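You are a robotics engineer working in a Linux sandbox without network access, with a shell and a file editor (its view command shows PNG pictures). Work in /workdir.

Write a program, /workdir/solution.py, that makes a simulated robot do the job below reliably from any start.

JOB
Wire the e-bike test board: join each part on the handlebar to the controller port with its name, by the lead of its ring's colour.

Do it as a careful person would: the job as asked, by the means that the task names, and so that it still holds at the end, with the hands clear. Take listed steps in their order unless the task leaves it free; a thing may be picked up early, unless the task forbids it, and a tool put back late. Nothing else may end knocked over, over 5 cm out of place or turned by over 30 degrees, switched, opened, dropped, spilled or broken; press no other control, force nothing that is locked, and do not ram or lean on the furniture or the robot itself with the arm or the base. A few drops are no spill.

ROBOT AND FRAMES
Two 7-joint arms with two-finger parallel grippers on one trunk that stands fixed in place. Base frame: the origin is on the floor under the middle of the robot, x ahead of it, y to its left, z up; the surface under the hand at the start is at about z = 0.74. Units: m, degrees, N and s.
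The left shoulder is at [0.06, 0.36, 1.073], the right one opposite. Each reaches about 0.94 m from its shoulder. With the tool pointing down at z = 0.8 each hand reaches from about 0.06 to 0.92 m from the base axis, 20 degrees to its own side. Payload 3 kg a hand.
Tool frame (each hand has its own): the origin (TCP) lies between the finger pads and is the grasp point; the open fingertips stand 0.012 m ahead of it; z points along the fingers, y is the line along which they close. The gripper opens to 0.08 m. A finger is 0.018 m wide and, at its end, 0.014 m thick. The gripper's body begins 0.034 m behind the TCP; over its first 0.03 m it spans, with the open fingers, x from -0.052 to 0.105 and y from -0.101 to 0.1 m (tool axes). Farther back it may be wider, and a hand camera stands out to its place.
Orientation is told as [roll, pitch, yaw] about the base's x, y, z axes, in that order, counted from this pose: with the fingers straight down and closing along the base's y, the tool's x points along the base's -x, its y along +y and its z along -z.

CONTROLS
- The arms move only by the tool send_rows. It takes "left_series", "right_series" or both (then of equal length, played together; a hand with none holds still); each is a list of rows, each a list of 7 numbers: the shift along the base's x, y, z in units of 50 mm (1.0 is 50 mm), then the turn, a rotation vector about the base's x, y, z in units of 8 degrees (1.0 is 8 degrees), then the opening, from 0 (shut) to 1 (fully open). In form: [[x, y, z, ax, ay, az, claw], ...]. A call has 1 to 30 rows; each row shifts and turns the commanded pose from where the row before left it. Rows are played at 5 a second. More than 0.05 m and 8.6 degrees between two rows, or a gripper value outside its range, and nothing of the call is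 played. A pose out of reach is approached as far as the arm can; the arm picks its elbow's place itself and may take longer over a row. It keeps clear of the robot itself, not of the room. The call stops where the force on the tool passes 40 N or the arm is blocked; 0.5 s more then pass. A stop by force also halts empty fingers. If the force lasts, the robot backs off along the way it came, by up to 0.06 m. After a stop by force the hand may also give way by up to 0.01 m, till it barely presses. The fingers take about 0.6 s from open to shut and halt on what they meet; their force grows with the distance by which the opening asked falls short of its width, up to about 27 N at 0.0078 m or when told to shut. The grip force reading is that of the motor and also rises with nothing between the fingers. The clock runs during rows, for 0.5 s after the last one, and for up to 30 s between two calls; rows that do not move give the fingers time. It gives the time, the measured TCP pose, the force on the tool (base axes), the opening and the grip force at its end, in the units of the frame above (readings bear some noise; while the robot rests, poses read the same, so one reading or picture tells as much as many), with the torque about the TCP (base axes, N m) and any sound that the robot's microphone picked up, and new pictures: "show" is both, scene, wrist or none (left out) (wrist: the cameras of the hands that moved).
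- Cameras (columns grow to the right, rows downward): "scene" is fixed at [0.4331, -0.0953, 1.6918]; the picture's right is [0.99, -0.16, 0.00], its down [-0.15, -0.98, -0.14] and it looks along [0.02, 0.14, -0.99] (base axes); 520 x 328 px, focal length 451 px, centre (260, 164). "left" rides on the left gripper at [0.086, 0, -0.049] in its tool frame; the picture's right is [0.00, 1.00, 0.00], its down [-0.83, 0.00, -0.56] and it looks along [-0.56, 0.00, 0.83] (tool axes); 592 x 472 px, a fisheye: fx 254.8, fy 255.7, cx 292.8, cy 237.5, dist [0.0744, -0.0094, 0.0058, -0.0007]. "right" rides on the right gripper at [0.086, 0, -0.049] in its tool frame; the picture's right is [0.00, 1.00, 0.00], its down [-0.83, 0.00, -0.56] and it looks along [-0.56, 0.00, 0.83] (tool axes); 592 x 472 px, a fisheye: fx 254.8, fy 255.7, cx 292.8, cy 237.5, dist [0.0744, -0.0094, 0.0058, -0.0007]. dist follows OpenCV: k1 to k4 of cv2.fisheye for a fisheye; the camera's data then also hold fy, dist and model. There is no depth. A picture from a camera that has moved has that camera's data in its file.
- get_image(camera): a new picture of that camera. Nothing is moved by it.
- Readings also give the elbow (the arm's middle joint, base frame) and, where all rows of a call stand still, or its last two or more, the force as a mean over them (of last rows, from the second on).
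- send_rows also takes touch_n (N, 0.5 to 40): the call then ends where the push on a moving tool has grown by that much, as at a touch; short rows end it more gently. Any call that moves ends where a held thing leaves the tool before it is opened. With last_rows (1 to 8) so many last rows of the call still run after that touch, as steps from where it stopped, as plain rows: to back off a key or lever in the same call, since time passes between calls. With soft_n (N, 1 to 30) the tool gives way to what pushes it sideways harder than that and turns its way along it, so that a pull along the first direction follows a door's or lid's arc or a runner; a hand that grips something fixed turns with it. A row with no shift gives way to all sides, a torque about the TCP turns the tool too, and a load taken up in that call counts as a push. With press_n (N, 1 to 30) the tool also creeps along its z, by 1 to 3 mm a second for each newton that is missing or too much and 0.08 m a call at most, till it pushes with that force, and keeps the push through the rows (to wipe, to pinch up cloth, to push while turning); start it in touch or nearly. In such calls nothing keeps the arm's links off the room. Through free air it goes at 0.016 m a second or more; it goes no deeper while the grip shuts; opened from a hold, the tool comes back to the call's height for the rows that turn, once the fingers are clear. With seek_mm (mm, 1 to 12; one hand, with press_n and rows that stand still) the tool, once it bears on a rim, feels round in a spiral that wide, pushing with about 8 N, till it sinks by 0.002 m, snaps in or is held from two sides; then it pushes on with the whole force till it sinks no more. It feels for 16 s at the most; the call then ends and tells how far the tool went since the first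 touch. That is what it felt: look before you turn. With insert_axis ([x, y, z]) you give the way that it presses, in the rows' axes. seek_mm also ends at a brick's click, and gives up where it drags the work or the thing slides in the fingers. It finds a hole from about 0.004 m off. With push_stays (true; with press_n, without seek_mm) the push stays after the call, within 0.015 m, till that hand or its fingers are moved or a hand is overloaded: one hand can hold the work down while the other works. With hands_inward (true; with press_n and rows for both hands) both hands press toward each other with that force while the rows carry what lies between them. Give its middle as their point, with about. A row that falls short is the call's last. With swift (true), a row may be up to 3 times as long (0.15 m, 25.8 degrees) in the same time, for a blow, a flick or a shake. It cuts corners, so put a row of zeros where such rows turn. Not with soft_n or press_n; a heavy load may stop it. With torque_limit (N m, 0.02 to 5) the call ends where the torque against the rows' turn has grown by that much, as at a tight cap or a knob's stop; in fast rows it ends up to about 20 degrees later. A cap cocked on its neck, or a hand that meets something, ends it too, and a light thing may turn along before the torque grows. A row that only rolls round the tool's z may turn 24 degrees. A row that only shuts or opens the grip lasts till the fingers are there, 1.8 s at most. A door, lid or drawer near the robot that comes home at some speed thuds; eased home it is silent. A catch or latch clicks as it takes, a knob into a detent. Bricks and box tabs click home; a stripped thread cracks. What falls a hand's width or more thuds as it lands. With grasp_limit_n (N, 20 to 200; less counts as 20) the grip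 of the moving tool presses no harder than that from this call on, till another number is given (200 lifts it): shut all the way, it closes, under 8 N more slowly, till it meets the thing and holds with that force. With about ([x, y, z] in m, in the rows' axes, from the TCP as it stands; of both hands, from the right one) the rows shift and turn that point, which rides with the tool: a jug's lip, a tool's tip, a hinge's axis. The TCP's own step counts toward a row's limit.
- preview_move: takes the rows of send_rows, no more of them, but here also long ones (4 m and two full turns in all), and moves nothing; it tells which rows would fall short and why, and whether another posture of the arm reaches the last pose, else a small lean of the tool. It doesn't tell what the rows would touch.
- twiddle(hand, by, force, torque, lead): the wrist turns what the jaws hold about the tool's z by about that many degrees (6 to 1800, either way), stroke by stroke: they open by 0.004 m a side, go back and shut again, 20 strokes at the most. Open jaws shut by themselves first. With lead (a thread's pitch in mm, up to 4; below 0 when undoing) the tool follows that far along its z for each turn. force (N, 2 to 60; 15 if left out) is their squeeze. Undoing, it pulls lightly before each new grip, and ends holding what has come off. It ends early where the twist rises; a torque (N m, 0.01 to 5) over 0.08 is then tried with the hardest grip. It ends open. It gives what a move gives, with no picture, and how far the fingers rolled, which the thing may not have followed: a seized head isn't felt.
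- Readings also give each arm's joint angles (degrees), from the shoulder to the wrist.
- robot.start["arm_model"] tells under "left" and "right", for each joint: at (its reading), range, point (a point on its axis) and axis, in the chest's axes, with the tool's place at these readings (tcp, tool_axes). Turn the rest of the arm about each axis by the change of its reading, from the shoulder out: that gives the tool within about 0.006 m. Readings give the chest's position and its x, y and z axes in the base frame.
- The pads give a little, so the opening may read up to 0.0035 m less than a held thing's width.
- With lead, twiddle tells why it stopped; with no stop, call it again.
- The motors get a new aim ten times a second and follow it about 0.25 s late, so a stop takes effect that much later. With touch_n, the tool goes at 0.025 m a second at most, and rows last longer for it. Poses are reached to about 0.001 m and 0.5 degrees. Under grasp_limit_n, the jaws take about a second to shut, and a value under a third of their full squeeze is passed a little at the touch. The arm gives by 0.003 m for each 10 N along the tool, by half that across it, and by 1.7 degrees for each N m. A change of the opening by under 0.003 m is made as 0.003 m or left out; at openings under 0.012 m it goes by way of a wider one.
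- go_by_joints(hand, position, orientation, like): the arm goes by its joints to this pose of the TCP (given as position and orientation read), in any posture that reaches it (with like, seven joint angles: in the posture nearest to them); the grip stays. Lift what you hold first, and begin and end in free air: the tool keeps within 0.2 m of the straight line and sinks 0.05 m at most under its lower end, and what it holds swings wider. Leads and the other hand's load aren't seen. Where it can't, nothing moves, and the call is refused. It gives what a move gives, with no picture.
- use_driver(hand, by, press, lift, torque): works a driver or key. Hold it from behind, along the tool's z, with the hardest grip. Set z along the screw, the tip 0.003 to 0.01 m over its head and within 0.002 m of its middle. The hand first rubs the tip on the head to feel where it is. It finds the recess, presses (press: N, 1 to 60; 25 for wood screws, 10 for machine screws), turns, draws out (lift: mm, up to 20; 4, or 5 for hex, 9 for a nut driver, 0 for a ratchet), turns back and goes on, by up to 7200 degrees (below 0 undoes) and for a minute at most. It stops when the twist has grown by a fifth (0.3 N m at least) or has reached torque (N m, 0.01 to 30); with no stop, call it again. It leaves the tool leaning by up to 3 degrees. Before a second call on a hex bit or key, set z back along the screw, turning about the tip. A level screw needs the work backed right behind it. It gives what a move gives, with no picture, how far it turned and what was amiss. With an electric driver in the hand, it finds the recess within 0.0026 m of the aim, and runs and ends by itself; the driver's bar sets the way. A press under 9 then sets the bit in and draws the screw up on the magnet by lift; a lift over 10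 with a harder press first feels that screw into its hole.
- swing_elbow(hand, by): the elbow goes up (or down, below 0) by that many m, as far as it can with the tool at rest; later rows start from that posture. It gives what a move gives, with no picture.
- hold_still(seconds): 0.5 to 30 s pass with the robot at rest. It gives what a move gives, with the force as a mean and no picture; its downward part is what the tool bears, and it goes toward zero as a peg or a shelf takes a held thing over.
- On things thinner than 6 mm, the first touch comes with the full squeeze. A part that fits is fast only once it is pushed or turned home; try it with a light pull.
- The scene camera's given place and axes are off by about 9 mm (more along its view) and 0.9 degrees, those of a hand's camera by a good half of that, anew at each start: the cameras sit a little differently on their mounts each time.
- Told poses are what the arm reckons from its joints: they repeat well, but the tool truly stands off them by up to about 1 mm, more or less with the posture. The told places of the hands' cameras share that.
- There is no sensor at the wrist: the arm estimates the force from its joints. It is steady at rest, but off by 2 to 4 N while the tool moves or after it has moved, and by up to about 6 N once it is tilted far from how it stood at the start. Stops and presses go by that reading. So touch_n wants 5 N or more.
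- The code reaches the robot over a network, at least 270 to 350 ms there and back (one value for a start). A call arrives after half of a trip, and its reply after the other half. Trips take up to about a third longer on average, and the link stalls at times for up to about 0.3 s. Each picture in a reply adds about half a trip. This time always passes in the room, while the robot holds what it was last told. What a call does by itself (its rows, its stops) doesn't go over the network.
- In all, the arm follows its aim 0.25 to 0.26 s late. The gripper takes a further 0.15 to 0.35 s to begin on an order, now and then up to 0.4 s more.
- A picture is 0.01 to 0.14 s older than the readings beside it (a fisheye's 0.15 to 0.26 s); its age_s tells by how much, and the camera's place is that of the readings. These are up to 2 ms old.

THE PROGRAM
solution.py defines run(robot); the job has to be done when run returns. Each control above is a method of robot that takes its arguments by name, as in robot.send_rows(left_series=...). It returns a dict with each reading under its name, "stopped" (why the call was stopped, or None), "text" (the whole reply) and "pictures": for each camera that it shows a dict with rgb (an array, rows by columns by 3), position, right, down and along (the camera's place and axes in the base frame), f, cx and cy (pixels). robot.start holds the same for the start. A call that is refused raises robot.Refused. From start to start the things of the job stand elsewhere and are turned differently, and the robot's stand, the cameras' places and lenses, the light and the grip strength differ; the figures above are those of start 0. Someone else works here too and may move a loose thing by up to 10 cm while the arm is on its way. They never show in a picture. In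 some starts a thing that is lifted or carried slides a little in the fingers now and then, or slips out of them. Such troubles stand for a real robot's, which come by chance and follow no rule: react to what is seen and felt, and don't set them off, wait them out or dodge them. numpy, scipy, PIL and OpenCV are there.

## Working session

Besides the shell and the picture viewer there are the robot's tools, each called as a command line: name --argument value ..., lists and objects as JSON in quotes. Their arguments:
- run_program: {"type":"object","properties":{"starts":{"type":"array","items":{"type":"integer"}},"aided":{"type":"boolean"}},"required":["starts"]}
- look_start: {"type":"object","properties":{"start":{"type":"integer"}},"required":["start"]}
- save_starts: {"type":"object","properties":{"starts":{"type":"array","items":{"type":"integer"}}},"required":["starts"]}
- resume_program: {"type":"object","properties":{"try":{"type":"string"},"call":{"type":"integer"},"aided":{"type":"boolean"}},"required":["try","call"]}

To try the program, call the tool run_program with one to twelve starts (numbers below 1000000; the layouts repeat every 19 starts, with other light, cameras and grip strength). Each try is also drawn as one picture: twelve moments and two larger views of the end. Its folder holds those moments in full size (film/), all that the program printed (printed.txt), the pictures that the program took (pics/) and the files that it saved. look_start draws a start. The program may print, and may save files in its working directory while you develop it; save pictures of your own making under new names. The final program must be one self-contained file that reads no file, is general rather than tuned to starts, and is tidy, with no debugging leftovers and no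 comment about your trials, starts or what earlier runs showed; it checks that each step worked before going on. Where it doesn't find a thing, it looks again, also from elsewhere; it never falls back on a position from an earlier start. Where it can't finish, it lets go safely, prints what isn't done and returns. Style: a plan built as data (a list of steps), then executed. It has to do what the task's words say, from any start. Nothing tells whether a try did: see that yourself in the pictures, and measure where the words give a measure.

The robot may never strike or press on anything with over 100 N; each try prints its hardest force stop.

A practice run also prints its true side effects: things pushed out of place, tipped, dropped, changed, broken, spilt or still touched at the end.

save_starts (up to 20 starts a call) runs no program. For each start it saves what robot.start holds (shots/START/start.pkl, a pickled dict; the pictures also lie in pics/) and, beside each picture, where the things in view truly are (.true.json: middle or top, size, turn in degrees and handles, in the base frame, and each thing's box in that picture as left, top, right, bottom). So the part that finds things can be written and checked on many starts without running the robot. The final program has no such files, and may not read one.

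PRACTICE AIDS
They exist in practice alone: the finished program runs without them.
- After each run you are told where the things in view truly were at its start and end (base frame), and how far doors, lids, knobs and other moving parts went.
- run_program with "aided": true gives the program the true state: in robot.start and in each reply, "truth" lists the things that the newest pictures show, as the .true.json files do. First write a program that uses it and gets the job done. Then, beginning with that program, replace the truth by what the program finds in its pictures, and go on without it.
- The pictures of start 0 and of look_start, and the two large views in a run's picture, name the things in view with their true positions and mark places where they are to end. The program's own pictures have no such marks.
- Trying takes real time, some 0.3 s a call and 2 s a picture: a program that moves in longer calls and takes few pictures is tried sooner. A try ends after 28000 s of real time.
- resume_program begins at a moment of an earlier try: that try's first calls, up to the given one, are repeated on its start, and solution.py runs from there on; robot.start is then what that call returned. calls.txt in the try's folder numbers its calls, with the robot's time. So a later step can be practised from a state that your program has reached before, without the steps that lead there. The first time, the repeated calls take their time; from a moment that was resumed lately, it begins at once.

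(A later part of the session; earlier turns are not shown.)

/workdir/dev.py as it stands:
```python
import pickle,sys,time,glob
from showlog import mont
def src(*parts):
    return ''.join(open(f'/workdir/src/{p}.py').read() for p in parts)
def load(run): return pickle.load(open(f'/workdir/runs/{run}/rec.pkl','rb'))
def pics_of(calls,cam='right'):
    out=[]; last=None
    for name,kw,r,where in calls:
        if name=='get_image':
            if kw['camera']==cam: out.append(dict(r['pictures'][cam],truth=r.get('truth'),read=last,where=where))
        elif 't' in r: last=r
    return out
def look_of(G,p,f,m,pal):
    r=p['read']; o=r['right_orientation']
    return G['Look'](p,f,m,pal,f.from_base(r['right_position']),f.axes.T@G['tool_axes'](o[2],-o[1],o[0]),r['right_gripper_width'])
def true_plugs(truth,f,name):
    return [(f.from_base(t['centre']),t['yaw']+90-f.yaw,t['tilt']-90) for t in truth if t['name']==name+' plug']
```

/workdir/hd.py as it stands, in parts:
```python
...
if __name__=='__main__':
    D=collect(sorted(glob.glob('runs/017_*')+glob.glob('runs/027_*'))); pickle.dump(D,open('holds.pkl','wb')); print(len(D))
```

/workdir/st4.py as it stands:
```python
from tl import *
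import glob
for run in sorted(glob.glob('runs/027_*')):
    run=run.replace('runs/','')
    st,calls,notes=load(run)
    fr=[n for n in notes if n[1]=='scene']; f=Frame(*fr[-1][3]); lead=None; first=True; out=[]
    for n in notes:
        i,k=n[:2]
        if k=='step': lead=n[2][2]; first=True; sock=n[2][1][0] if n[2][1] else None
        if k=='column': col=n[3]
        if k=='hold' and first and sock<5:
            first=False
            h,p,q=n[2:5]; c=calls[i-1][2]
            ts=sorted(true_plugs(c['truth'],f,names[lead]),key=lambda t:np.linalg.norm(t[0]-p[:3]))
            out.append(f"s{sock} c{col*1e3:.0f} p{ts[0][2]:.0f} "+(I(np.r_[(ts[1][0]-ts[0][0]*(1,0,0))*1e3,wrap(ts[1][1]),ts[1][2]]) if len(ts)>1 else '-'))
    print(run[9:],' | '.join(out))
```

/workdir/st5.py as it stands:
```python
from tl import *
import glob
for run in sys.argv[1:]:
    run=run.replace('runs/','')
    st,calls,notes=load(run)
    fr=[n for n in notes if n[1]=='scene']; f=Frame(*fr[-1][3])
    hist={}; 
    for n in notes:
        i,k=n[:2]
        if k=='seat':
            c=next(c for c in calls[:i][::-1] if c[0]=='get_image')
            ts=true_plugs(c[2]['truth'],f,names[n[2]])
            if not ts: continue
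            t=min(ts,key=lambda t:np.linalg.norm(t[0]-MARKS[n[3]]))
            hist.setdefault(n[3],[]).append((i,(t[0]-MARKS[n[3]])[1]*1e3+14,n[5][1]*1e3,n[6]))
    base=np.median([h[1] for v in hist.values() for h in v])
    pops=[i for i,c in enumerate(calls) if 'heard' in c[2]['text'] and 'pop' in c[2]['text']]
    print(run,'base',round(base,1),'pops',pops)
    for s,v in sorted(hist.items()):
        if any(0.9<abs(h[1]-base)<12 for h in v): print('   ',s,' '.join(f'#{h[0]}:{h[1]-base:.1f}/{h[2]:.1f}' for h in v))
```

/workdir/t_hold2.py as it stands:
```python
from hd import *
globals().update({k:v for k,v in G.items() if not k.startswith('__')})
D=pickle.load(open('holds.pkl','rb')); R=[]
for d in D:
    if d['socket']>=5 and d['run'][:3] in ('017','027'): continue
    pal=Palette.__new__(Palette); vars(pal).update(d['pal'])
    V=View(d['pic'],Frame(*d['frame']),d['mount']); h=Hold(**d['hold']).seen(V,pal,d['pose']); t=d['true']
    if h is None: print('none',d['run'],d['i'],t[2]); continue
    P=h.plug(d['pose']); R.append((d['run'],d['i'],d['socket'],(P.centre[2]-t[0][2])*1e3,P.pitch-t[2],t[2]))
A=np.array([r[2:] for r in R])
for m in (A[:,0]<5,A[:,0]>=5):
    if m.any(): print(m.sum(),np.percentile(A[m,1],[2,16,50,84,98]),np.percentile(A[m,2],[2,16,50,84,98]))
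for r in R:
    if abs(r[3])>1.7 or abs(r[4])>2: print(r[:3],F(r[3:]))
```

run_program --starts '[98,99,106,109,110,111,113,102]' --aided true

```text
start 98: the program ran to its end; ended at 1361 s after 574 calls; force stops 0; side effects: none; picture: runs/039_start98/film.png
truly, at the start (base frame, m): orange lead middle [0.577, -0.081, 0.743]; orange plug middle [0.448, 0.042, 0.746], turned 46.0 degrees; orange plug middle [0.705, -0.204, 0.746], turned -134.0 degrees; yellow lead middle [0.633, 0.019, 0.743]; yellow plug middle [0.511, 0.149, 0.746], turned 43.0 degrees; yellow plug middle [0.755, -0.11, 0.746], turned -137.0 degrees; green lead middle [0.509, -0.049, 0.743]; green plug middle [0.381, 0.074, 0.746], turned 46.0 degrees; green plug middle [0.637, -0.172, 0.746], turned -134.0 degrees; blue lead middle [0.53, -0.009, 0.743]; blue plug middle [0.406, 0.119, 0.746], turned 44.0 degrees; blue plug middle [0.654, -0.137, 0.746], turned -136.0 degrees; red lead middle [0.68, -0.077, 0.743]; red plug middle [0.586, 0.074, 0.747], turned 34.0 degrees; red plug middle [0.776, -0.228, 0.746], turned -146.0 degrees
truly, at the end (base frame, m): orange lead middle [0.51, 0.086, 0.798]; orange plug middle [0.536, 0.218, 0.835], turned -45.0 degrees; orange plug middle [0.605, 0.075, 0.78], turned -46.0 degrees; yellow lead middle [0.541, 0.049, 0.798]; yellow plug middle [0.603, 0.15, 0.835], turned -45.0 degrees; yellow plug middle [0.577, 0.103, 0.779], turned -45.0 degrees; green lead middle [0.625, -0.025, 0.782]; green plug middle [0.689, -0.01, 0.78], turned -47.0 degrees; green plug middle [0.67, 0.083, 0.835], turned -45.0 degrees; blue lead middle [0.638, -0.038, 0.775]; blue plug middle [0.737, 0.016, 0.834], turned -44.0 degrees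; blue plug middle [0.633, 0.046, 0.78], turned -44.0 degrees; red lead middle [0.677, -0.084, 0.798]; red plug middle [0.805, -0.051, 0.835], turned -45.0 degrees; red plug middle [0.662, 0.018, 0.78], turned -45.0 degrees
Setback with the green lead (plug_in): the plug has shifted too far in the fingers.
Setback with the orange lead (plug_in): the plug has shifted too far in the fingers.
Setback with the yellow lead (take): no plug of it lies where the hand can take it.
Setback with the yellow lead (take): no plug of it lies where the hand can take it.
All five leads are wired.
real s 2776 cpu 108 sim 1360.8

start 99: the program ran to its end; ended at 719 s after 319 calls; force stops 0; side effects: none; picture: runs/039_start99/film.png
truly, at the start (base frame, m): orange lead middle [0.553, -0.062, 0.743]; orange plug middle [0.428, 0.063, 0.746], turned 45.0 degrees; orange plug middle [0.679, -0.188, 0.746], turned -135.0 degrees; yellow lead middle [0.574, 0.039, 0.744]; yellow plug middle [0.459, 0.162, 0.746], turned 58.0 degrees; yellow plug middle [0.591, -0.121, 0.747], turned 165.0 degrees; green lead middle [0.495, -0.077, 0.743]; green plug middle [0.369, 0.049, 0.746], turned 45.0 degrees; green plug middle [0.621, -0.202, 0.746], turned -135.0 degrees; blue lead middle [0.546, -0.013, 0.743]; blue plug middle [0.42, 0.113, 0.746], turned 45.0 degrees; blue plug middle [0.672, -0.138, 0.746], turned -135.0 degrees; red lead middle [0.654, -0.021, 0.743]; red plug middle [0.541, 0.116, 0.747], turned 36.0 degrees; red plug middle [0.782, -0.144, 0.746], turned -130.0 degrees
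truly, at the end (base frame, m): orange lead middle [0.512, 0.084, 0.804]; orange plug middle [0.536, 0.218, 0.835], turned -45.0 degrees; orange plug middle [0.605, 0.075, 0.78], turned -45.0 degrees; yellow lead middle [0.542, 0.049, 0.801]; yellow plug middle [0.603, 0.15, 0.835], turned -45.0 degrees; yellow plug middle [0.577, 0.103, 0.78], turned -47.0 degrees; green lead middle [0.655, -0.038, 0.795]; green plug middle [0.67, 0.083, 0.835], turned -45.0 degrees; green plug middle [0.69, -0.01, 0.78], turned -45.0 degrees; blue lead middle [0.631, -0.039, 0.785]; blue plug middle [0.737, 0.016, 0.835], turned -45.0 degrees; blue plug middle [0.633, 0.046, 0.78], turned -45.0 degrees; red lead middle [0.676, -0.082, 0.793]; red plug middle [0.805, -0.051, 0.835], turned -45.0 degrees; red plug middle [0.662, 0.018, 0.78], turned -45.0 degrees
All five leads are wired.
real s 1530 cpu 42 sim 718.8

start 106: the program ran to its end; ended at 890 s after 392 calls; force stops 0; side effects: none; picture: runs/039_start106/film.png
truly, at the start (base frame, m): orange lead middle [0.551, -0.101, 0.743]; orange plug middle [0.412, 0.01, 0.746], turned 51.0 degrees; orange plug middle [0.69, -0.212, 0.746], turned -129.0 degrees; yellow lead middle [0.541, 0.04, 0.743]; yellow plug middle [0.417, 0.168, 0.746], turned 44.0 degrees; yellow plug middle [0.664, -0.087, 0.746], turned -136.0 degrees; green lead middle [0.449, -0.073, 0.743]; green plug middle [0.33, 0.059, 0.746], turned 42.0 degrees; green plug middle [0.567, -0.206, 0.746], turned -138.0 degrees; blue lead middle [0.489, -0.032, 0.744]; blue plug middle [0.364, 0.093, 0.746], turned 45.0 degrees; blue plug middle [0.615, -0.158, 0.747], turned -135.0 degrees; red lead middle [0.596, -0.073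, 0.743]; red plug middle [0.454, 0.035, 0.746], turned 53.0 degrees; red plug middle [0.738, -0.18, 0.746], turned -127.0 degrees
truly, at the end (base frame, m): orange lead middle [0.442, 0.084, 0.801]; orange plug middle [0.465, 0.218, 0.835], turned -45.0 degrees; orange plug middle [0.534, 0.075, 0.78], turned -45.0 degrees; yellow lead middle [0.473, 0.048, 0.8]; yellow plug middle [0.532, 0.15, 0.835], turned -45.0 degrees; yellow plug middle [0.506, 0.103, 0.78], turned -45.0 degrees; green lead middle [0.585, -0.038, 0.793]; green plug middle [0.599, 0.083, 0.835], turned -45.0 degrees; green plug middle [0.619, -0.01, 0.78], turned -45.0 degrees; blue lead middle [0.561, -0.039, 0.785]; blue plug middle [0.667, 0.016, 0.835], turned -45.0 degrees; blue plug middle [0.563, 0.046, 0.78], turned -45.0 degrees; red lead middle [0.606, -0.082, 0.793]; red plug middle [0.734, -0.051, 0.835], turned -44.0 degrees; red plug middle [0.591, 0.018, 0.78], turned -45.0 degrees
Setback with the green lead (take): no plug of it lies where the hand can take it.
All five leads are wired.
real s 1743 cpu 65 sim 889.4

start 109: the program ran to its end; ended at 731 s after 338 calls; force stops 0; side effects: none; picture: runs/039_start109/film.png
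truly, at the start (base frame, m): orange lead middle [0.53, -0.117, 0.743]; orange plug middle [0.4, 0.005, 0.746], turned 47.0 degrees; orange plug middle [0.659, -0.239, 0.746], turned -133.0 degrees; yellow lead middle [0.537, 0.019, 0.743]; yellow plug middle [0.413, 0.147, 0.746], turned 44.0 degrees; yellow plug middle [0.66, -0.109, 0.746], turned -136.0 degrees; green lead middle [0.415, -0.047, 0.743]; green plug middle [0.291, 0.08, 0.746], turned 44.0 degrees; green plug middle [0.539, -0.175, 0.746], turned -136.0 degrees; blue lead middle [0.475, -0.013, 0.743]; blue plug middle [0.349, 0.113, 0.746], turned 45.0 degrees; blue plug middle [0.601, -0.138, 0.746], turned -135.0 degrees; red lead middle [0.543, -0.049, 0.743]; red plug middle [0.422, 0.081, 0.746], turned 43.0 degrees; red plug middle [0.664, -0.179, 0.746], turned -137.0 degrees
truly, at the end (base frame, m): orange lead middle [0.442, 0.084, 0.805]; orange plug middle [0.465, 0.218, 0.835], turned -45.0 degrees; orange plug middle [0.534, 0.075, 0.78], turned -45.0 degrees; yellow lead middle [0.474, 0.049, 0.801]; yellow plug middle [0.532, 0.15, 0.835], turned -45.0 degrees; yellow plug middle [0.506, 0.103, 0.78], turned 134.0 degrees; green lead middle [0.581, -0.038, 0.797]; green plug middle [0.599, 0.083, 0.835], turned -45.0 degrees; green plug middle [0.619, -0.01, 0.78], turned -45.0 degrees; blue lead middle [0.56, -0.039, 0.784]; blue plug middle [0.667, 0.016, 0.835], turned -45.0 degrees; blue plug middle [0.562, 0.046, 0.779], turned -45.0 degrees; red lead middle [0.605, -0.082, 0.793]; red plug middle [0.734, -0.051, 0.835], turned -45.0 degrees; red plug middle [0.591, 0.018, 0.78], turned -45.0 degrees
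All five leads are wired.
real s 1570 cpu 41 sim 731.1

start 110: the program ran to its end; ended at 769 s after 346 calls; force stops 0; side effects: none; picture: runs/039_start110/film.png
truly, at the start (base frame, m): orange lead middle [0.529, -0.148, 0.744]; orange plug middle [0.418, -0.01, 0.746], turned 38.0 degrees; orange plug middle [0.648, -0.28, 0.746], turned -138.0 degrees; yellow lead middle [0.563, 0.007, 0.743]; yellow plug middle [0.432, 0.126, 0.746], turned 45.0 degrees; yellow plug middle [0.681, -0.122, 0.747], turned -145.0 degrees; green lead middle [0.464, -0.073, 0.743]; green plug middle [0.328, 0.039, 0.746], turned 45.0 degrees; green plug middle [0.606, -0.178, 0.746], turned -130.0 degrees; blue lead middle [0.556, -0.116, 0.743]; blue plug middle [0.438, 0.017, 0.746], turned 42.0 degrees; blue plug middle [0.675, -0.248, 0.746], turned -139.0 degrees; red lead middle [0.656, -0.083, 0.743]; red plug middle [0.538, 0.048, 0.747], turned 36.0 degrees; red plug middle [0.782, -0.208, 0.746], turned -135.0 degrees
truly, at the end (base frame, m): orange lead middle [0.474, 0.051, 0.798]; orange plug middle [0.5, 0.182, 0.835], turned -45.0 degrees; orange plug middle [0.57, 0.039, 0.78], turned -45.0 degrees; yellow lead middle [0.504, 0.015, 0.796]; yellow plug middle [0.567, 0.115, 0.834], turned -44.0 degrees; yellow plug middle [0.541, 0.068, 0.78], turned -45.0 degrees; green lead middle [0.593, -0.061, 0.78]; green plug middle [0.635, 0.048, 0.835], turned -45.0 degrees; green plug middle [0.655, -0.045, 0.78], turned -45.0 degrees; blue lead middle [0.603, -0.073, 0.776]; blue plug middle [0.702, -0.019, 0.835], turned -45.0 degrees; blue plug middle [0.598, 0.011, 0.78], turned -45.0 degrees; red lead middle [0.642, -0.12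, 0.796]; red plug middle [0.769, -0.087, 0.835], turned -44.0 degrees; red plug middle [0.626, -0.017, 0.78], turned -45.0 degrees
All five leads are wired.
real s 1629 cpu 47 sim 769.3

start 111: the program ran to its end; ended at 898 s after 392 calls; force stops 0; side effects: none; picture: runs/039_start111/film.png
truly, at the start (base frame, m): orange lead middle [0.447, -0.027, 0.743]; orange plug middle [0.321, 0.098, 0.746], turned 45.0 degrees; orange plug middle [0.573, -0.153, 0.746], turned -135.0 degrees; yellow lead middle [0.489, 0.081, 0.743]; yellow plug middle [0.361, 0.204, 0.746], turned 46.0 degrees; yellow plug middle [0.616, -0.042, 0.746], turned -134.0 degrees; green lead middle [0.379, -0.031, 0.743]; green plug middle [0.253, 0.094, 0.746], turned 45.0 degrees; green plug middle [0.505, -0.157, 0.746], turned -135.0 degrees; blue lead middle [0.44, 0.023, 0.743]; blue plug middle [0.314, 0.148, 0.746], turned 45.0 degrees; blue plug middle [0.566, -0.103, 0.746], turned -135.0 degrees; red lead middle [0.546, -0.014, 0.743]; red plug middle [0.407, 0.097, 0.746], turned 51.0 degrees; red plug middle [0.685, -0.125, 0.746], turned -129.0 degrees
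truly, at the end (base frame, m): orange lead middle [0.404, 0.121, 0.799]; orange plug middle [0.43, 0.253, 0.835], turned -45.0 degrees; orange plug middle [0.499, 0.11, 0.78], turned -45.0 degrees; yellow lead middle [0.435, 0.085, 0.798]; yellow plug middle [0.497, 0.186, 0.835], turned -45.0 degrees; yellow plug middle [0.471, 0.138, 0.78], turned -45.0 degrees; green lead middle [0.548, -0.002, 0.793]; green plug middle [0.564, 0.119, 0.835], turned -45.0 degrees; green plug middle [0.584, 0.025, 0.78], turned -45.0 degrees; blue lead middle [0.526, -0.004, 0.784]; blue plug middle [0.631, 0.051, 0.835], turned -45.0 degrees; blue plug middle [0.527, 0.082, 0.78], turned -45.0 degrees; red lead middle [0.57, -0.046, 0.793]; red plug middle [0.698, -0.016, 0.835], turned -45.0 degrees; red plug middle [0.556, 0.054, 0.78], turned -45.0 degrees
Setback with the green lead (take): no plug of it lies where the hand can take it.
All five leads are wired.
real s 1796 cpu 60 sim 897.4

start 113: the program ran to its end; ended at 890 s after 396 calls; force stops 0; side effects: none; picture: runs/039_start113/film.png
truly, at the start (base frame, m): orange lead middle [0.544, -0.14, 0.743]; orange plug middle [0.42, -0.013, 0.746], turned 44.0 degrees; orange plug middle [0.669, -0.267, 0.746], turned -136.0 degrees; yellow lead middle [0.62, -0.066, 0.743]; yellow plug middle [0.494, 0.06, 0.746], turned 42.0 degrees; yellow plug middle [0.745, -0.191, 0.746], turned -135.0 degrees; green lead middle [0.467, -0.099, 0.743]; green plug middle [0.34, 0.026, 0.746], turned 45.0 degrees; green plug middle [0.593, -0.224, 0.746], turned -135.0 degrees; blue lead middle [0.508, -0.06, 0.743]; blue plug middle [0.384, 0.066, 0.746], turned 45.0 degrees; blue plug middle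 [0.633, -0.187, 0.746], turned -135.0 degrees; red lead middle [0.577, 0.0, 0.743]; red plug middle [0.449, 0.123, 0.746], turned 46.0 degrees; red plug middle [0.704, -0.124, 0.746], turned -134.0 degrees
truly, at the end (base frame, m): orange lead middle [0.474, 0.051, 0.8]; orange plug middle [0.5, 0.182, 0.835], turned -45.0 degrees; orange plug middle [0.57, 0.039, 0.78], turned -45.0 degrees; yellow lead middle [0.505, 0.015, 0.798]; yellow plug middle [0.568, 0.115, 0.835], turned -45.0 degrees; yellow plug middle [0.541, 0.068, 0.78], turned -45.0 degrees; green lead middle [0.62, -0.073, 0.794]; green plug middle [0.635, 0.048, 0.835], turned -45.0 degrees; green plug middle [0.655, -0.045, 0.78], turned -45.0 degrees; blue lead middle [0.597, -0.074, 0.783]; blue plug middle [0.702, -0.019, 0.835], turned -45.0 degrees; blue plug middle [0.598, 0.011, 0.78], turned -45.0 degrees; red lead middle [0.645, -0.122, 0.793]; red plug middle [0.769, -0.087, 0.835], turned -45.0 degrees; red plug middle [0.626, -0.017, 0.78], turned -45.0 degrees
Setback with the blue lead (take): no plug of it lies where the hand can take it.
All five leads are wired.
real s 1801 cpu 59 sim 890.1

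start 102: the program ran to its end; ended at 827 s after 367 calls; force stops 1, the hardest at 40 N; side effects: none; picture: runs/039_start102/film.png
truly, at the start (base frame, m): orange lead middle [0.732, -0.111, 0.743]; orange plug middle [0.578, -0.022, 0.746], turned 57.0 degrees; orange plug middle [0.887, -0.197, 0.746], turned -120.0 degrees; yellow lead middle [0.66, 0.032, 0.743]; yellow plug middle [0.538, 0.161, 0.746], turned 44.0 degrees; yellow plug middle [0.784, -0.095, 0.746], turned -135.0 degrees; green lead middle [0.633, -0.108, 0.743]; green plug middle [0.5, 0.011, 0.746], turned 48.0 degrees; green plug middle [0.764, -0.227, 0.746], turned -132.0 degrees; blue lead middle [0.595, -0.017, 0.745]; blue plug middle [0.464, 0.103, 0.746], turned 48.0 degrees; blue plug middle [0.719, -0.144, 0.747], turned -137.0 degrees; red lead middle [0.718, -0.006, 0.743]; red plug middle [0.592, 0.119, 0.746], turned 46.0 degrees; red plug middle [0.843, -0.134, 0.746], turned -135.0 degrees
truly, at the end (base frame, m): orange lead middle [0.58, 0.086, 0.8]; orange plug middle [0.607, 0.218, 0.835], turned -45.0 degrees; orange plug middle [0.676, 0.075, 0.78], turned -45.0 degrees; yellow lead middle [0.612, 0.049, 0.8]; yellow plug middle [0.674, 0.15, 0.835], turned -45.0 degrees; yellow plug middle [0.647, 0.103, 0.78], turned -45.0 degrees; green lead middle [0.724, -0.038, 0.794]; green plug middle [0.741, 0.083, 0.835], turned -45.0 degrees; green plug middle [0.761, -0.01, 0.78], turned -45.0 degrees; blue lead middle [0.702, -0.039, 0.785]; blue plug middle [0.808, 0.016, 0.835], turned -45.0 degrees; blue plug middle [0.704, 0.046, 0.78], turned -45.0 degrees; red lead middle [0.746, -0.082, 0.794]; red plug middle [0.875, -0.051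, 0.835], turned -45.0 degrees; red plug middle [0.732, 0.018, 0.78], turned -45.0 degrees
All five leads are wired.
real s 1632 cpu 53 sim 827.3
```

```bash
cd /workdir; python hd.py >/dev/null; sed -i "s/glob.glob('runs\/017_\*')+glob.glob('runs\/027_\*')/sum([glob.glob('runs\/'+a+'_*') for a in sys.argv[1:]],[])/" hd.py; python hd.py 039; python t_hold2.py; sed -i "s/sorted(glob.glob('runs\/027_\*'))/sys.argv[1:]/" st4.py; python st4.py runs/039_*; python st5.py runs/039_* | cut -c1-300; python tl.py 039_start98 | cut -c1-190
```

```text
91
50 [-1.5 -0.7 -0.1  0.8  1.3] [-1.  -0.5  0.   0.5  0.5]
41 [-1.5 -1.  -0.2  0.6  1.4] [-1.5 -1.   0.   0.5  1.1]
102 s4 c0 p0 (257,-127,8,10,0) | s2 c-20 p2 (241,-145,8,14,0) | s1 c0 p0 (257,-140,8,8,0) | s0 c0 p3 (259,-139,8,8,0) | s3 c-60 p4 (206,-119,8,36,0)
106 s4 c0 p0 (22,-263,-150,-96,-82) | s4 c0 p0 (256,-155,7,5,0) | s1 c0 p0 (258,-113,8,4,-8) | s2 c-20 p0 (240,-131,7,16,0) | s0 c0 p0 (267,-140,7,8,0) | s3 c-55 p0 (208,-142,7,26,0)
109 s4 c0 p0 (264,-141,6,-3,0) | s1 c0 p0 (258,-134,6,12,0) | s2 c-25 p0 (235,-144,6,13,0) | s0 c0 p1 (247,-133,6,13,0) | s3 c-55 p1 (208,-142,6,26,0)
110 s2 c0 p8 (262,-127,7,8,0) | s1 c0 p0 (254,-128,7,8,0) | s4 c-15 p1 (244,-124,7,12,0) | s0 c0 p0 (260,-123,7,16,-1) | s3 c30 p2 (277,-124,7,11,0)
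111 s4 c0 p0 (-23,-256,-146,-112,-76) | s4 c0 p0 (259,-119,6,15,0) | s1 c0 p2 (260,-138,6,9,0) | s2 c-20 p0 (242,-137,6,13,0) | s0 c0 p1 (257,-125,6,13,0) | s3 c-60 p0 (207,-125,6,33,0)
113 s4 c0 p0 (257,-128,7,10,0) | s1 c0 p0 (259,-136,7,11,0) | s2 c-20 p0 (22,-252,-147,-90,-76) | s2 c-15 p0 (242,-124,7,16,0) | s0 c0 p1 (257,-132,7,11,0) | s3 c-55 p2 (240,-147,7,26,0)
98 s4 c0 p2 (259,-128,7,13,0) | s1 c0 p6 (252,-111,7,6,-1) | s1 c0 p3 (259,-111,7,6,0) | s2 c0 p0 (261,-146,7,6,0) | s4 c-20 p3 (243,-122,7,18,0) | s0 c0 p0 (1,-253,-147,-96,-81) | s0 c0 p0 (-12,-257,-144,-102,-77) | s0 c0 p1 (262,-131,7,10,0) | s3 c30 p1 (278,-125,7,11,0)
99 s4 c0 p1 (260,-124,6,13,0) | s1 c0 p0 (260,-125,6,13,0) | s2 c-20 p1 (243,-122,6,10,0) | s0 c0 p0 (250,-132,6,14,0) | s3 c-55 p0 (210,-129,6,30,0)
039_start102 base 0.3 pops []
039_start106 base 0.7 pops [76]
039_start109 base -0.8 pops []
039_start110 base -0.7 pops []
    5 #125:-1.0/1.7 #154:-1.0/2.1 #178:-1.0/2.1 #194:-1.0/1.7 #222:-1.0/1.7 #253:-1.0/1.1 #281:-1.0/2.0 #345:-1.0/1.8
039_start111 base -0.7 pops [76]
    9 #391:-0.9/2.3
039_start113 base -0.3 pops [182]
039_start98 base 0.8 pops [373, 429]
039_start99 base -0.4 pops []
   names [1 0 4 2 3] 0.94
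  #19 sv 22222  
#19 t30 take (2, 20.0) green
  #21 hover sq (151,-165,15,1,20) o22 c0.2 fit (157,-165,6,1,-1)0.68 true (157,-165,6,1,0)
    #21 t56 send/pick (150,-163,18,1,20,1) F(-1,-0,-1) w22.4  the force on the tool changed by as much as  
  #32 hold (6.4,11.3,p0) seen (12.2,p2) true (0.3,7.2,11.8) p2
  t5.4  #35 seek 4 end-want (0.4,-3.1,-3.1) NO 2s
  #39 hold (6.2,12.2,p0) seen (13.0,p4) true (-0.8,5.4,12.3) p4
  #60 sv 22222  found (-98,-99,6,173,0)0.78 (255,-122,6,-2,0)0.80 true (255,-122,7,-4,0) (-99,-99,7,174,0)
#60 t147 take (0, 20.0) orange
  #62 hover sq (217,-139,15,3,20) o22 c0.9 fit (228,-137,6,3,-0)0.90 true (228,-138,6,2,0)
    #62 t170 send/pick (217,-138,18,3,20,0) F(-1,-1,-0) w22.4  the force on the tool changed by as much as  
  #73 hold (12.1,11.6,p0) seen (12.1,p6) true (0.6,12.0,10.5) p6
  t4.4  #76 seek 1 end-want (0.4,-1.3,-3.7) NO 2s
  #80 hold (10.9,12.1,p0) seen (12.1,p4) true (0.2,9.3,10.5) p3
  #101 sv 22222  found (-109,-153,6,174,0)0.73 (240,-109,6,7,0)0.73 true (240,-110,7,6,0) (-110,-153,7,173,0)
#101 t262 take (0, 20.0) orange
  #103 hover sq (-103,-154,15,174,20) o22 c5.0 fit (-108,-153,6,173,-0)0.91 true (-110,-153,7,173,0)
    #103 t287 send/pick (-102,-153,18,174,20,-0) F(1,1,4) w22.1  the force on the tool changed by as much as  
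  #116 hold (7.1,11.7,p-0) seen (11.8,p3) true (0.4,7.2,11.2) p3
  t4.8  #119 seek 1 end-want (0.2,-2.1,-2.9) NO 2s
  #123 hold (6.5,11.8,p0) seen (12.0,p4) true (-0.1,5.6,10.9) p4
  t4.2  #126 seek 1 end-want (0.0,3.6,-1.0) SNAP 2s
#130 t350 take (0, 28.0) orange
  #139 sv 12222  found (218,-110,6,7,0)0.69 true (218,-110,7,7,0)
  #141 hover sq (212,-110,16,7,28) o20 c1.7 fit (218,-110,6,7,-1)0.89 true (218,-110,7,7,0)
    #141 t379 send/pick (212,-109,19,7,28,-0) F(-2,-1,-1) w20.2  the force on the tool changed by as much as  
  #147 hold (6.1,12.2,p0) seen (12.2,p2) true (0.3,6.4,11.3) p1
  t8.5  #151 seek 5 end-want (0.8,2.1,1.2) SNAP 2s
#155 t414 take (3, 20.0) blue
  #163 sv 02222  found (144,-128,6,1,0)0.81 (-209,-124,6,178,0)0.79 true (-210,-123,7,178,0) (145,-128,7,-0,0)
  #165 hover sq (138,-130,15,1,20) o20 c0.6 fit (144,-127,6,0,-1)0.78 true (145,-128,7,-0,0)
  #176 hold (7.2,11.5,p0) seen (11.4,p0) true (-0.3,7.6,11.4) p0
  t9.6  #180 seek 2 end-want (0.3,-1.7,-0.8) SNAP 2s
#184 t489 take (3, 28.0) blue
  #193 sv 02212  found (259,-146,6,7,0)0.87 true (260,-146,7,7,0)
  #195 hover pinch (260,-144,15,247,15) o56 c3.3 fit (260,-147,6,7,0)0.86 true (260,-146,7,7,0)
  #209 sv 02212  found (234,-161,6,31,0)0.84 true (234,-160,6,32,0)
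  #211 hover sq (229,-164,16,31,28) o22 c0.0 fit (233,-161,6,32,-1)0.84 true (234,-160,6,32,0)
  #217 hold (5.8,9.8,p0) seen (9.5,p1) true (-0.1,6.0,9.3) p1
  t8.1  #221 seek 8 end-want (-0.3,-1.4,-0.5) SNAP 2s
#225 t593 take (2, 20.0) green
  #234 sv 02202  found (255,-119,6,6,0)0.80 (-99,-100,6,174,0)0.66 true (255,-119,7,4,0) (-100,-100,7,175,0)
  #236 hover sq (249,-121,15,6,20) o20 c0.8 fit (255,-118,6,5,-1)0.80 true (255,-119,7,4,0)
  column -20
  #247 hold (6.6,9.7,p0) seen (10.2,p4) true (-0.3,7.2,9.1) p3
  t8.0  #250 seek 4 end-want (-1.1,-2.0,1.9) SNAP 8s
#253 t664 take (2, 28.0) green
  #262 sv 02102  found (323,-123,6,21,0)0.84 true (323,-122,7,23,0)
  #264 hover pinch (326,-121,15,1,15) o26 c1.8 fit (323,-122,6,21,-1)0.90 true (323,-122,7,23,0)
  #278 sv 02102  found (315,-150,6,10,0)0.82 true (315,-149,6,11,0)
  #280 hover sq (309,-151,16,10,28) o22 c0.0 fit (315,-149,6,11,-1)0.82 true (315,-149,6,11,0)
  #286 hold (6.8,8.7,p0) seen (8.7,p2) true (-0.3,6.6,7.6) p1
  t7.2  #289 seek 7 end-want (-0.5,-2.0,0.5) SNAP 2s
#293 t749 take (1, 20.0) yellow
  #302 sv 02002  found (-158,-28,6,179,0)0.81 (196,-38,6,-2,0)0.77 true (-159,-27,7,178,0) (197,-38,7,-2,0)
  #304 hover pinch (199,-39,15,-22,-20) o27 c1.9 fit (197,-38,6,-2,0)0.93 true (197,-38,7,-2,0)
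  #318 sv 01002  found (338,-139,6,-1,0)0.75 true (-8,-54,7,169,0) (337,-139,7,-2,0)
  #320 hover sq (332,-139,15,-1,20) o22 c0.0 fit (338,-139,6,-2,-1)0.91 true (337,-139,7,-2,0)
  #331 hold (3.4,8.3,p-0) seen (8.6,p0) true (0.5,2.9,8.6) p0
  t10.8  #334 seek 0 end-want (-0.0,-0.9,0.6) SNAP 6s
#337 t853 take (1, 28.0) yellow
  #345 sv 00002  found true (-56,-259,-130,-110,-86)
  #353 sv 00002  found true (-56,-259,-130,-110,-86)
  #361 sv 00002  found true (-56,-259,-130,-110,-86)
  #370 sv 00002  found true (-56,-259,-130,-110,-86)
    #373 t925 send/withdraw (-80,-42,47,90,20,0) F(0,2,-2) w12.2  ['heard: pop']
  #385 hold (4.9,7.5,p-0) seen (7.6,p0) true (0.0,5.4,6.9) p0
  t7.0  #388 seek 0 end-want (0.2,-1.7,-0.1) SNAP 2s
#392 t973 take (1, 28.0) yellow
  #401 sv 00002  found true (-62,-259,-131,-111,-86)
  #409 sv 00002  found true (-62,-259,-131,-111,-86)
  #417 sv 00002  found true (-62,-259,-131,-111,-86)
  #426 sv 00002  found true (-62,-259,-131,-111,-86)
    #429 t1047 send/withdraw (-80,-44,48,90,20,-0) F(0,1,-1) w12.2  ['heard: pop']
  #441 hold (5.7,8.4,p0) seen (8.7,p2) true (0.1,5.7,8.0) p1
  t6.8  #444 seek 0 end-want (0.2,-1.3,0.1) SNAP 2s
#448 t1094 take (1, 28.0) yellow
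  #457 sv 01002  found (183,-130,6,11,0)0.81 true (183,-129,7,12,0)
  #459 hover sq (178,-132,16,11,28) o20 c0.4 fit (183,-129,6,12,-1)0.90 true (183,-129,7,12,0)
  #465 hold (6.0,8.9,p-0) seen (9.1,p3) true (-0.3,5.9,8.1) p3
  t6.8  #468 seek 6 end-want (-0.4,-1.4,-0.4) SNAP 2s
#472 t1145 take (4, 20.0) red
  #481 sv 00002  found (358,-113,6,8,0)0.71 (13,-55,4,156,-9)0.57 true (11,-54,7,160,0) (358,-113,7,7,0)
  #483 hover sq (352,-113,15,8,20) o22 c0.0 fit (358,-112,6,7,-1)0.80 true (358,-113,7,7,0)
  column 30
  #494 hold (6.8,9.1,p0) seen (9.1,p1) true (-0.1,6.4,7.9) p1
  t5.6  #497 seek 3 end-want (-0.1,-0.0,0.1) SNAP 2s
#501 t1212 take (4, 28.0) red
  #510 sv 00001  found (316,-124,6,9,0)0.71 true (316,-124,7,8,0)
  #512 hover sq (310,-125,16,9,28) o22 c0.0 fit (316,-124,6,8,-1)0.79 true (316,-124,7,8,0)
  #518 hold (5.3,9.6,p-0) seen (9.7,p1) true (0.3,5.7,9.7) p1
  t6.6  #521 seek 9 end-want (0.1,-1.2,-0.0) SNAP 2s
   pressed 5 [-0.  -1.1  0.7]
   pressed 6 [-0.2 -1.1  0.8]
   pressed 7 [ 0.3 -1.1  0.7]
   pressed 8 [ 0.3 -1.1  0.8]
   pressed 9 [ 0.2 -1.1  0.7]
  #573 sv 00000  found true
```

```bash
cd /workdir; python tl.py 039_start106 1 19 34 | cut -c1-150;  python tl.py 039_start111 1 19 34 | cut -c1-150; python - <<'E'
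from tl import *
for r in ('039_start106','039_start111'):
    st,calls,notes=load(r); o=[n for n in notes if n[1]=='scene'][-1][3]; print(r,o[0].round(5).tolist(),o[1])
E
```

```text
  #19 sv 22222  
#19 t31 take (2, 20.0) green
    #19 t47 send/travel (175,-189,70,-4,20,0) F(-2,-1,-1) w22.1  
    #20 right (-176,-169,6,177,0) (179,-189,6,-3,0)
  #21 hover sq (175,-189,15,-4,20) o22 c0.0 fit (179,-191,6,-3,-1)0.72 true (179,-189,6,-3,0)
    #21 t51 send/pick (175,-191,15,-4,20,0) F(-1,-1,-1) w22.1  
    #22 t53 send/grip/close_on (175,-190,15,-4,20,0) F(-1,-1,-0) w12.0  
#23 t53 draw_out (4,) green
    #23 t58 send/carry (460,-115,340,15,50,0) F(1,-1,-2) w12.0  
#24 t58 lay_tail (4,) green
    #24 t60 send/carry (460,-114,372,15,50,0) F(0,-0,-1) w12.0  
    #25 t63 send/carry (411,-69,358,90,50,0) F(-0,0,0) w12.0  
    #26 t69 send/carry (32,-64,150,140,20,0) F(-0,-0,-1) w12.0  
    #27 t70 send/lay_tail (32,-65,150,140,20,0) F(-1,0,-1) w12.0  
    #28 t73 send/carry (70,-65,130,135,20,0) F(-1,0,0) w12.0  
#29 t73 bring (4,) green
    #29 t76 send/carry (80,-43,88,90,20,0) F(-0,0,-1) w12.0  
    #30 t78 send/carry (80,-44,66,90,20,0) F(0,0,-0) w12.0  
#31 t78 plug_in (4,) green
    #31 right (102,-263,-150,-96,-82) (80,-40,58,90,0)
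  #32 hold (6.3,8.2,p0) seen (9.1,p0) true (0.0,4.1,7.5) p0
    #32 t81 send/carry (79,-35,49,90,20,0) F(-1,-0,-0) w12.0  
    #33 t84 push/push_home/plug_in (78,-23,48,90,20,0) F(-5,-9,0) w12.0  
  t3.1    #34 t86 push/push_home/plug_in (78,-18,48,90,19,0) F(-7,-24,5) w12.0  ['heard: snap']
  #19 sv 22222  
#19 t31 take (2, 20.0) green
    #19 t43 send/travel (145,-197,70,-0,20,0) F(-1,-0,0) w21.8  
    #20 right (-203,-200,5,180,0) (153,-199,5,-0,0)
  #21 hover sq (146,-198,15,-0,20) o22 c0.0 fit (151,-199,6,-0,-1)0.76 true (153,-199,5,-0,0)
    #21 t47 send/pick (145,-199,15,-0,20,0) F(0,-1,1) w21.8  
    #22 t49 send/grip/close_on (145,-199,15,-0,20,0) F(0,-1,1) w11.8  
#23 t49 draw_out (4,) green
    #23 t53 send/carry (460,-115,340,15,50,-0) F(-2,-1,-0) w11.8  
#24 t53 lay_tail (4,) green
    #24 t56 send/carry (460,-115,372,15,50,-0) F(-1,-1,-1) w11.8  
    #25 t59 send/carry (410,-71,358,90,50,0) F(-1,-1,0) w11.8  
    #26 t65 send/carry (32,-65,150,140,20,0) F(-1,-0,-0) w11.8  
    #27 t66 send/lay_tail (32,-65,150,140,20,0) F(-0,-0,-0) w11.8  
    #28 t69 send/carry (70,-65,130,135,20,0) F(-2,0,-1) w11.8  
#29 t69 bring (4,) green
    #29 t73 send/carry (81,-44,88,91,20,0) F(-1,-0,-0) w11.8  
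    #30 t74 send/carry (81,-45,66,90,20,0) F(-1,-2,0) w11.8  
#31 t74 plug_in (4,) green
    #31 right (58,-256,-146,-112,-76) (81,-38,57,90,0)
  #32 hold (6.4,8.2,p0) seen (8.6,p0) true (0.3,6.4,9.4) p0
    #32 t77 send/carry (80,-35,48,90,20,0) F(-1,-1,0) w11.8  
    #33 t80 push/push_home/plug_in (80,-26,49,90,19,0) F(-3,-8,3) w11.8  
  t6.1    #34 t82 push/push_home/plug_in (80,-21,48,90,19,0) F(-5,-25,7) w11.8  ['heard: snap']
039_start106 [0.57349, 0.05433, 0.73968] -44.93790714981812
039_start111 [0.53766, 0.09215, 0.74108] -44.933713811095835
```

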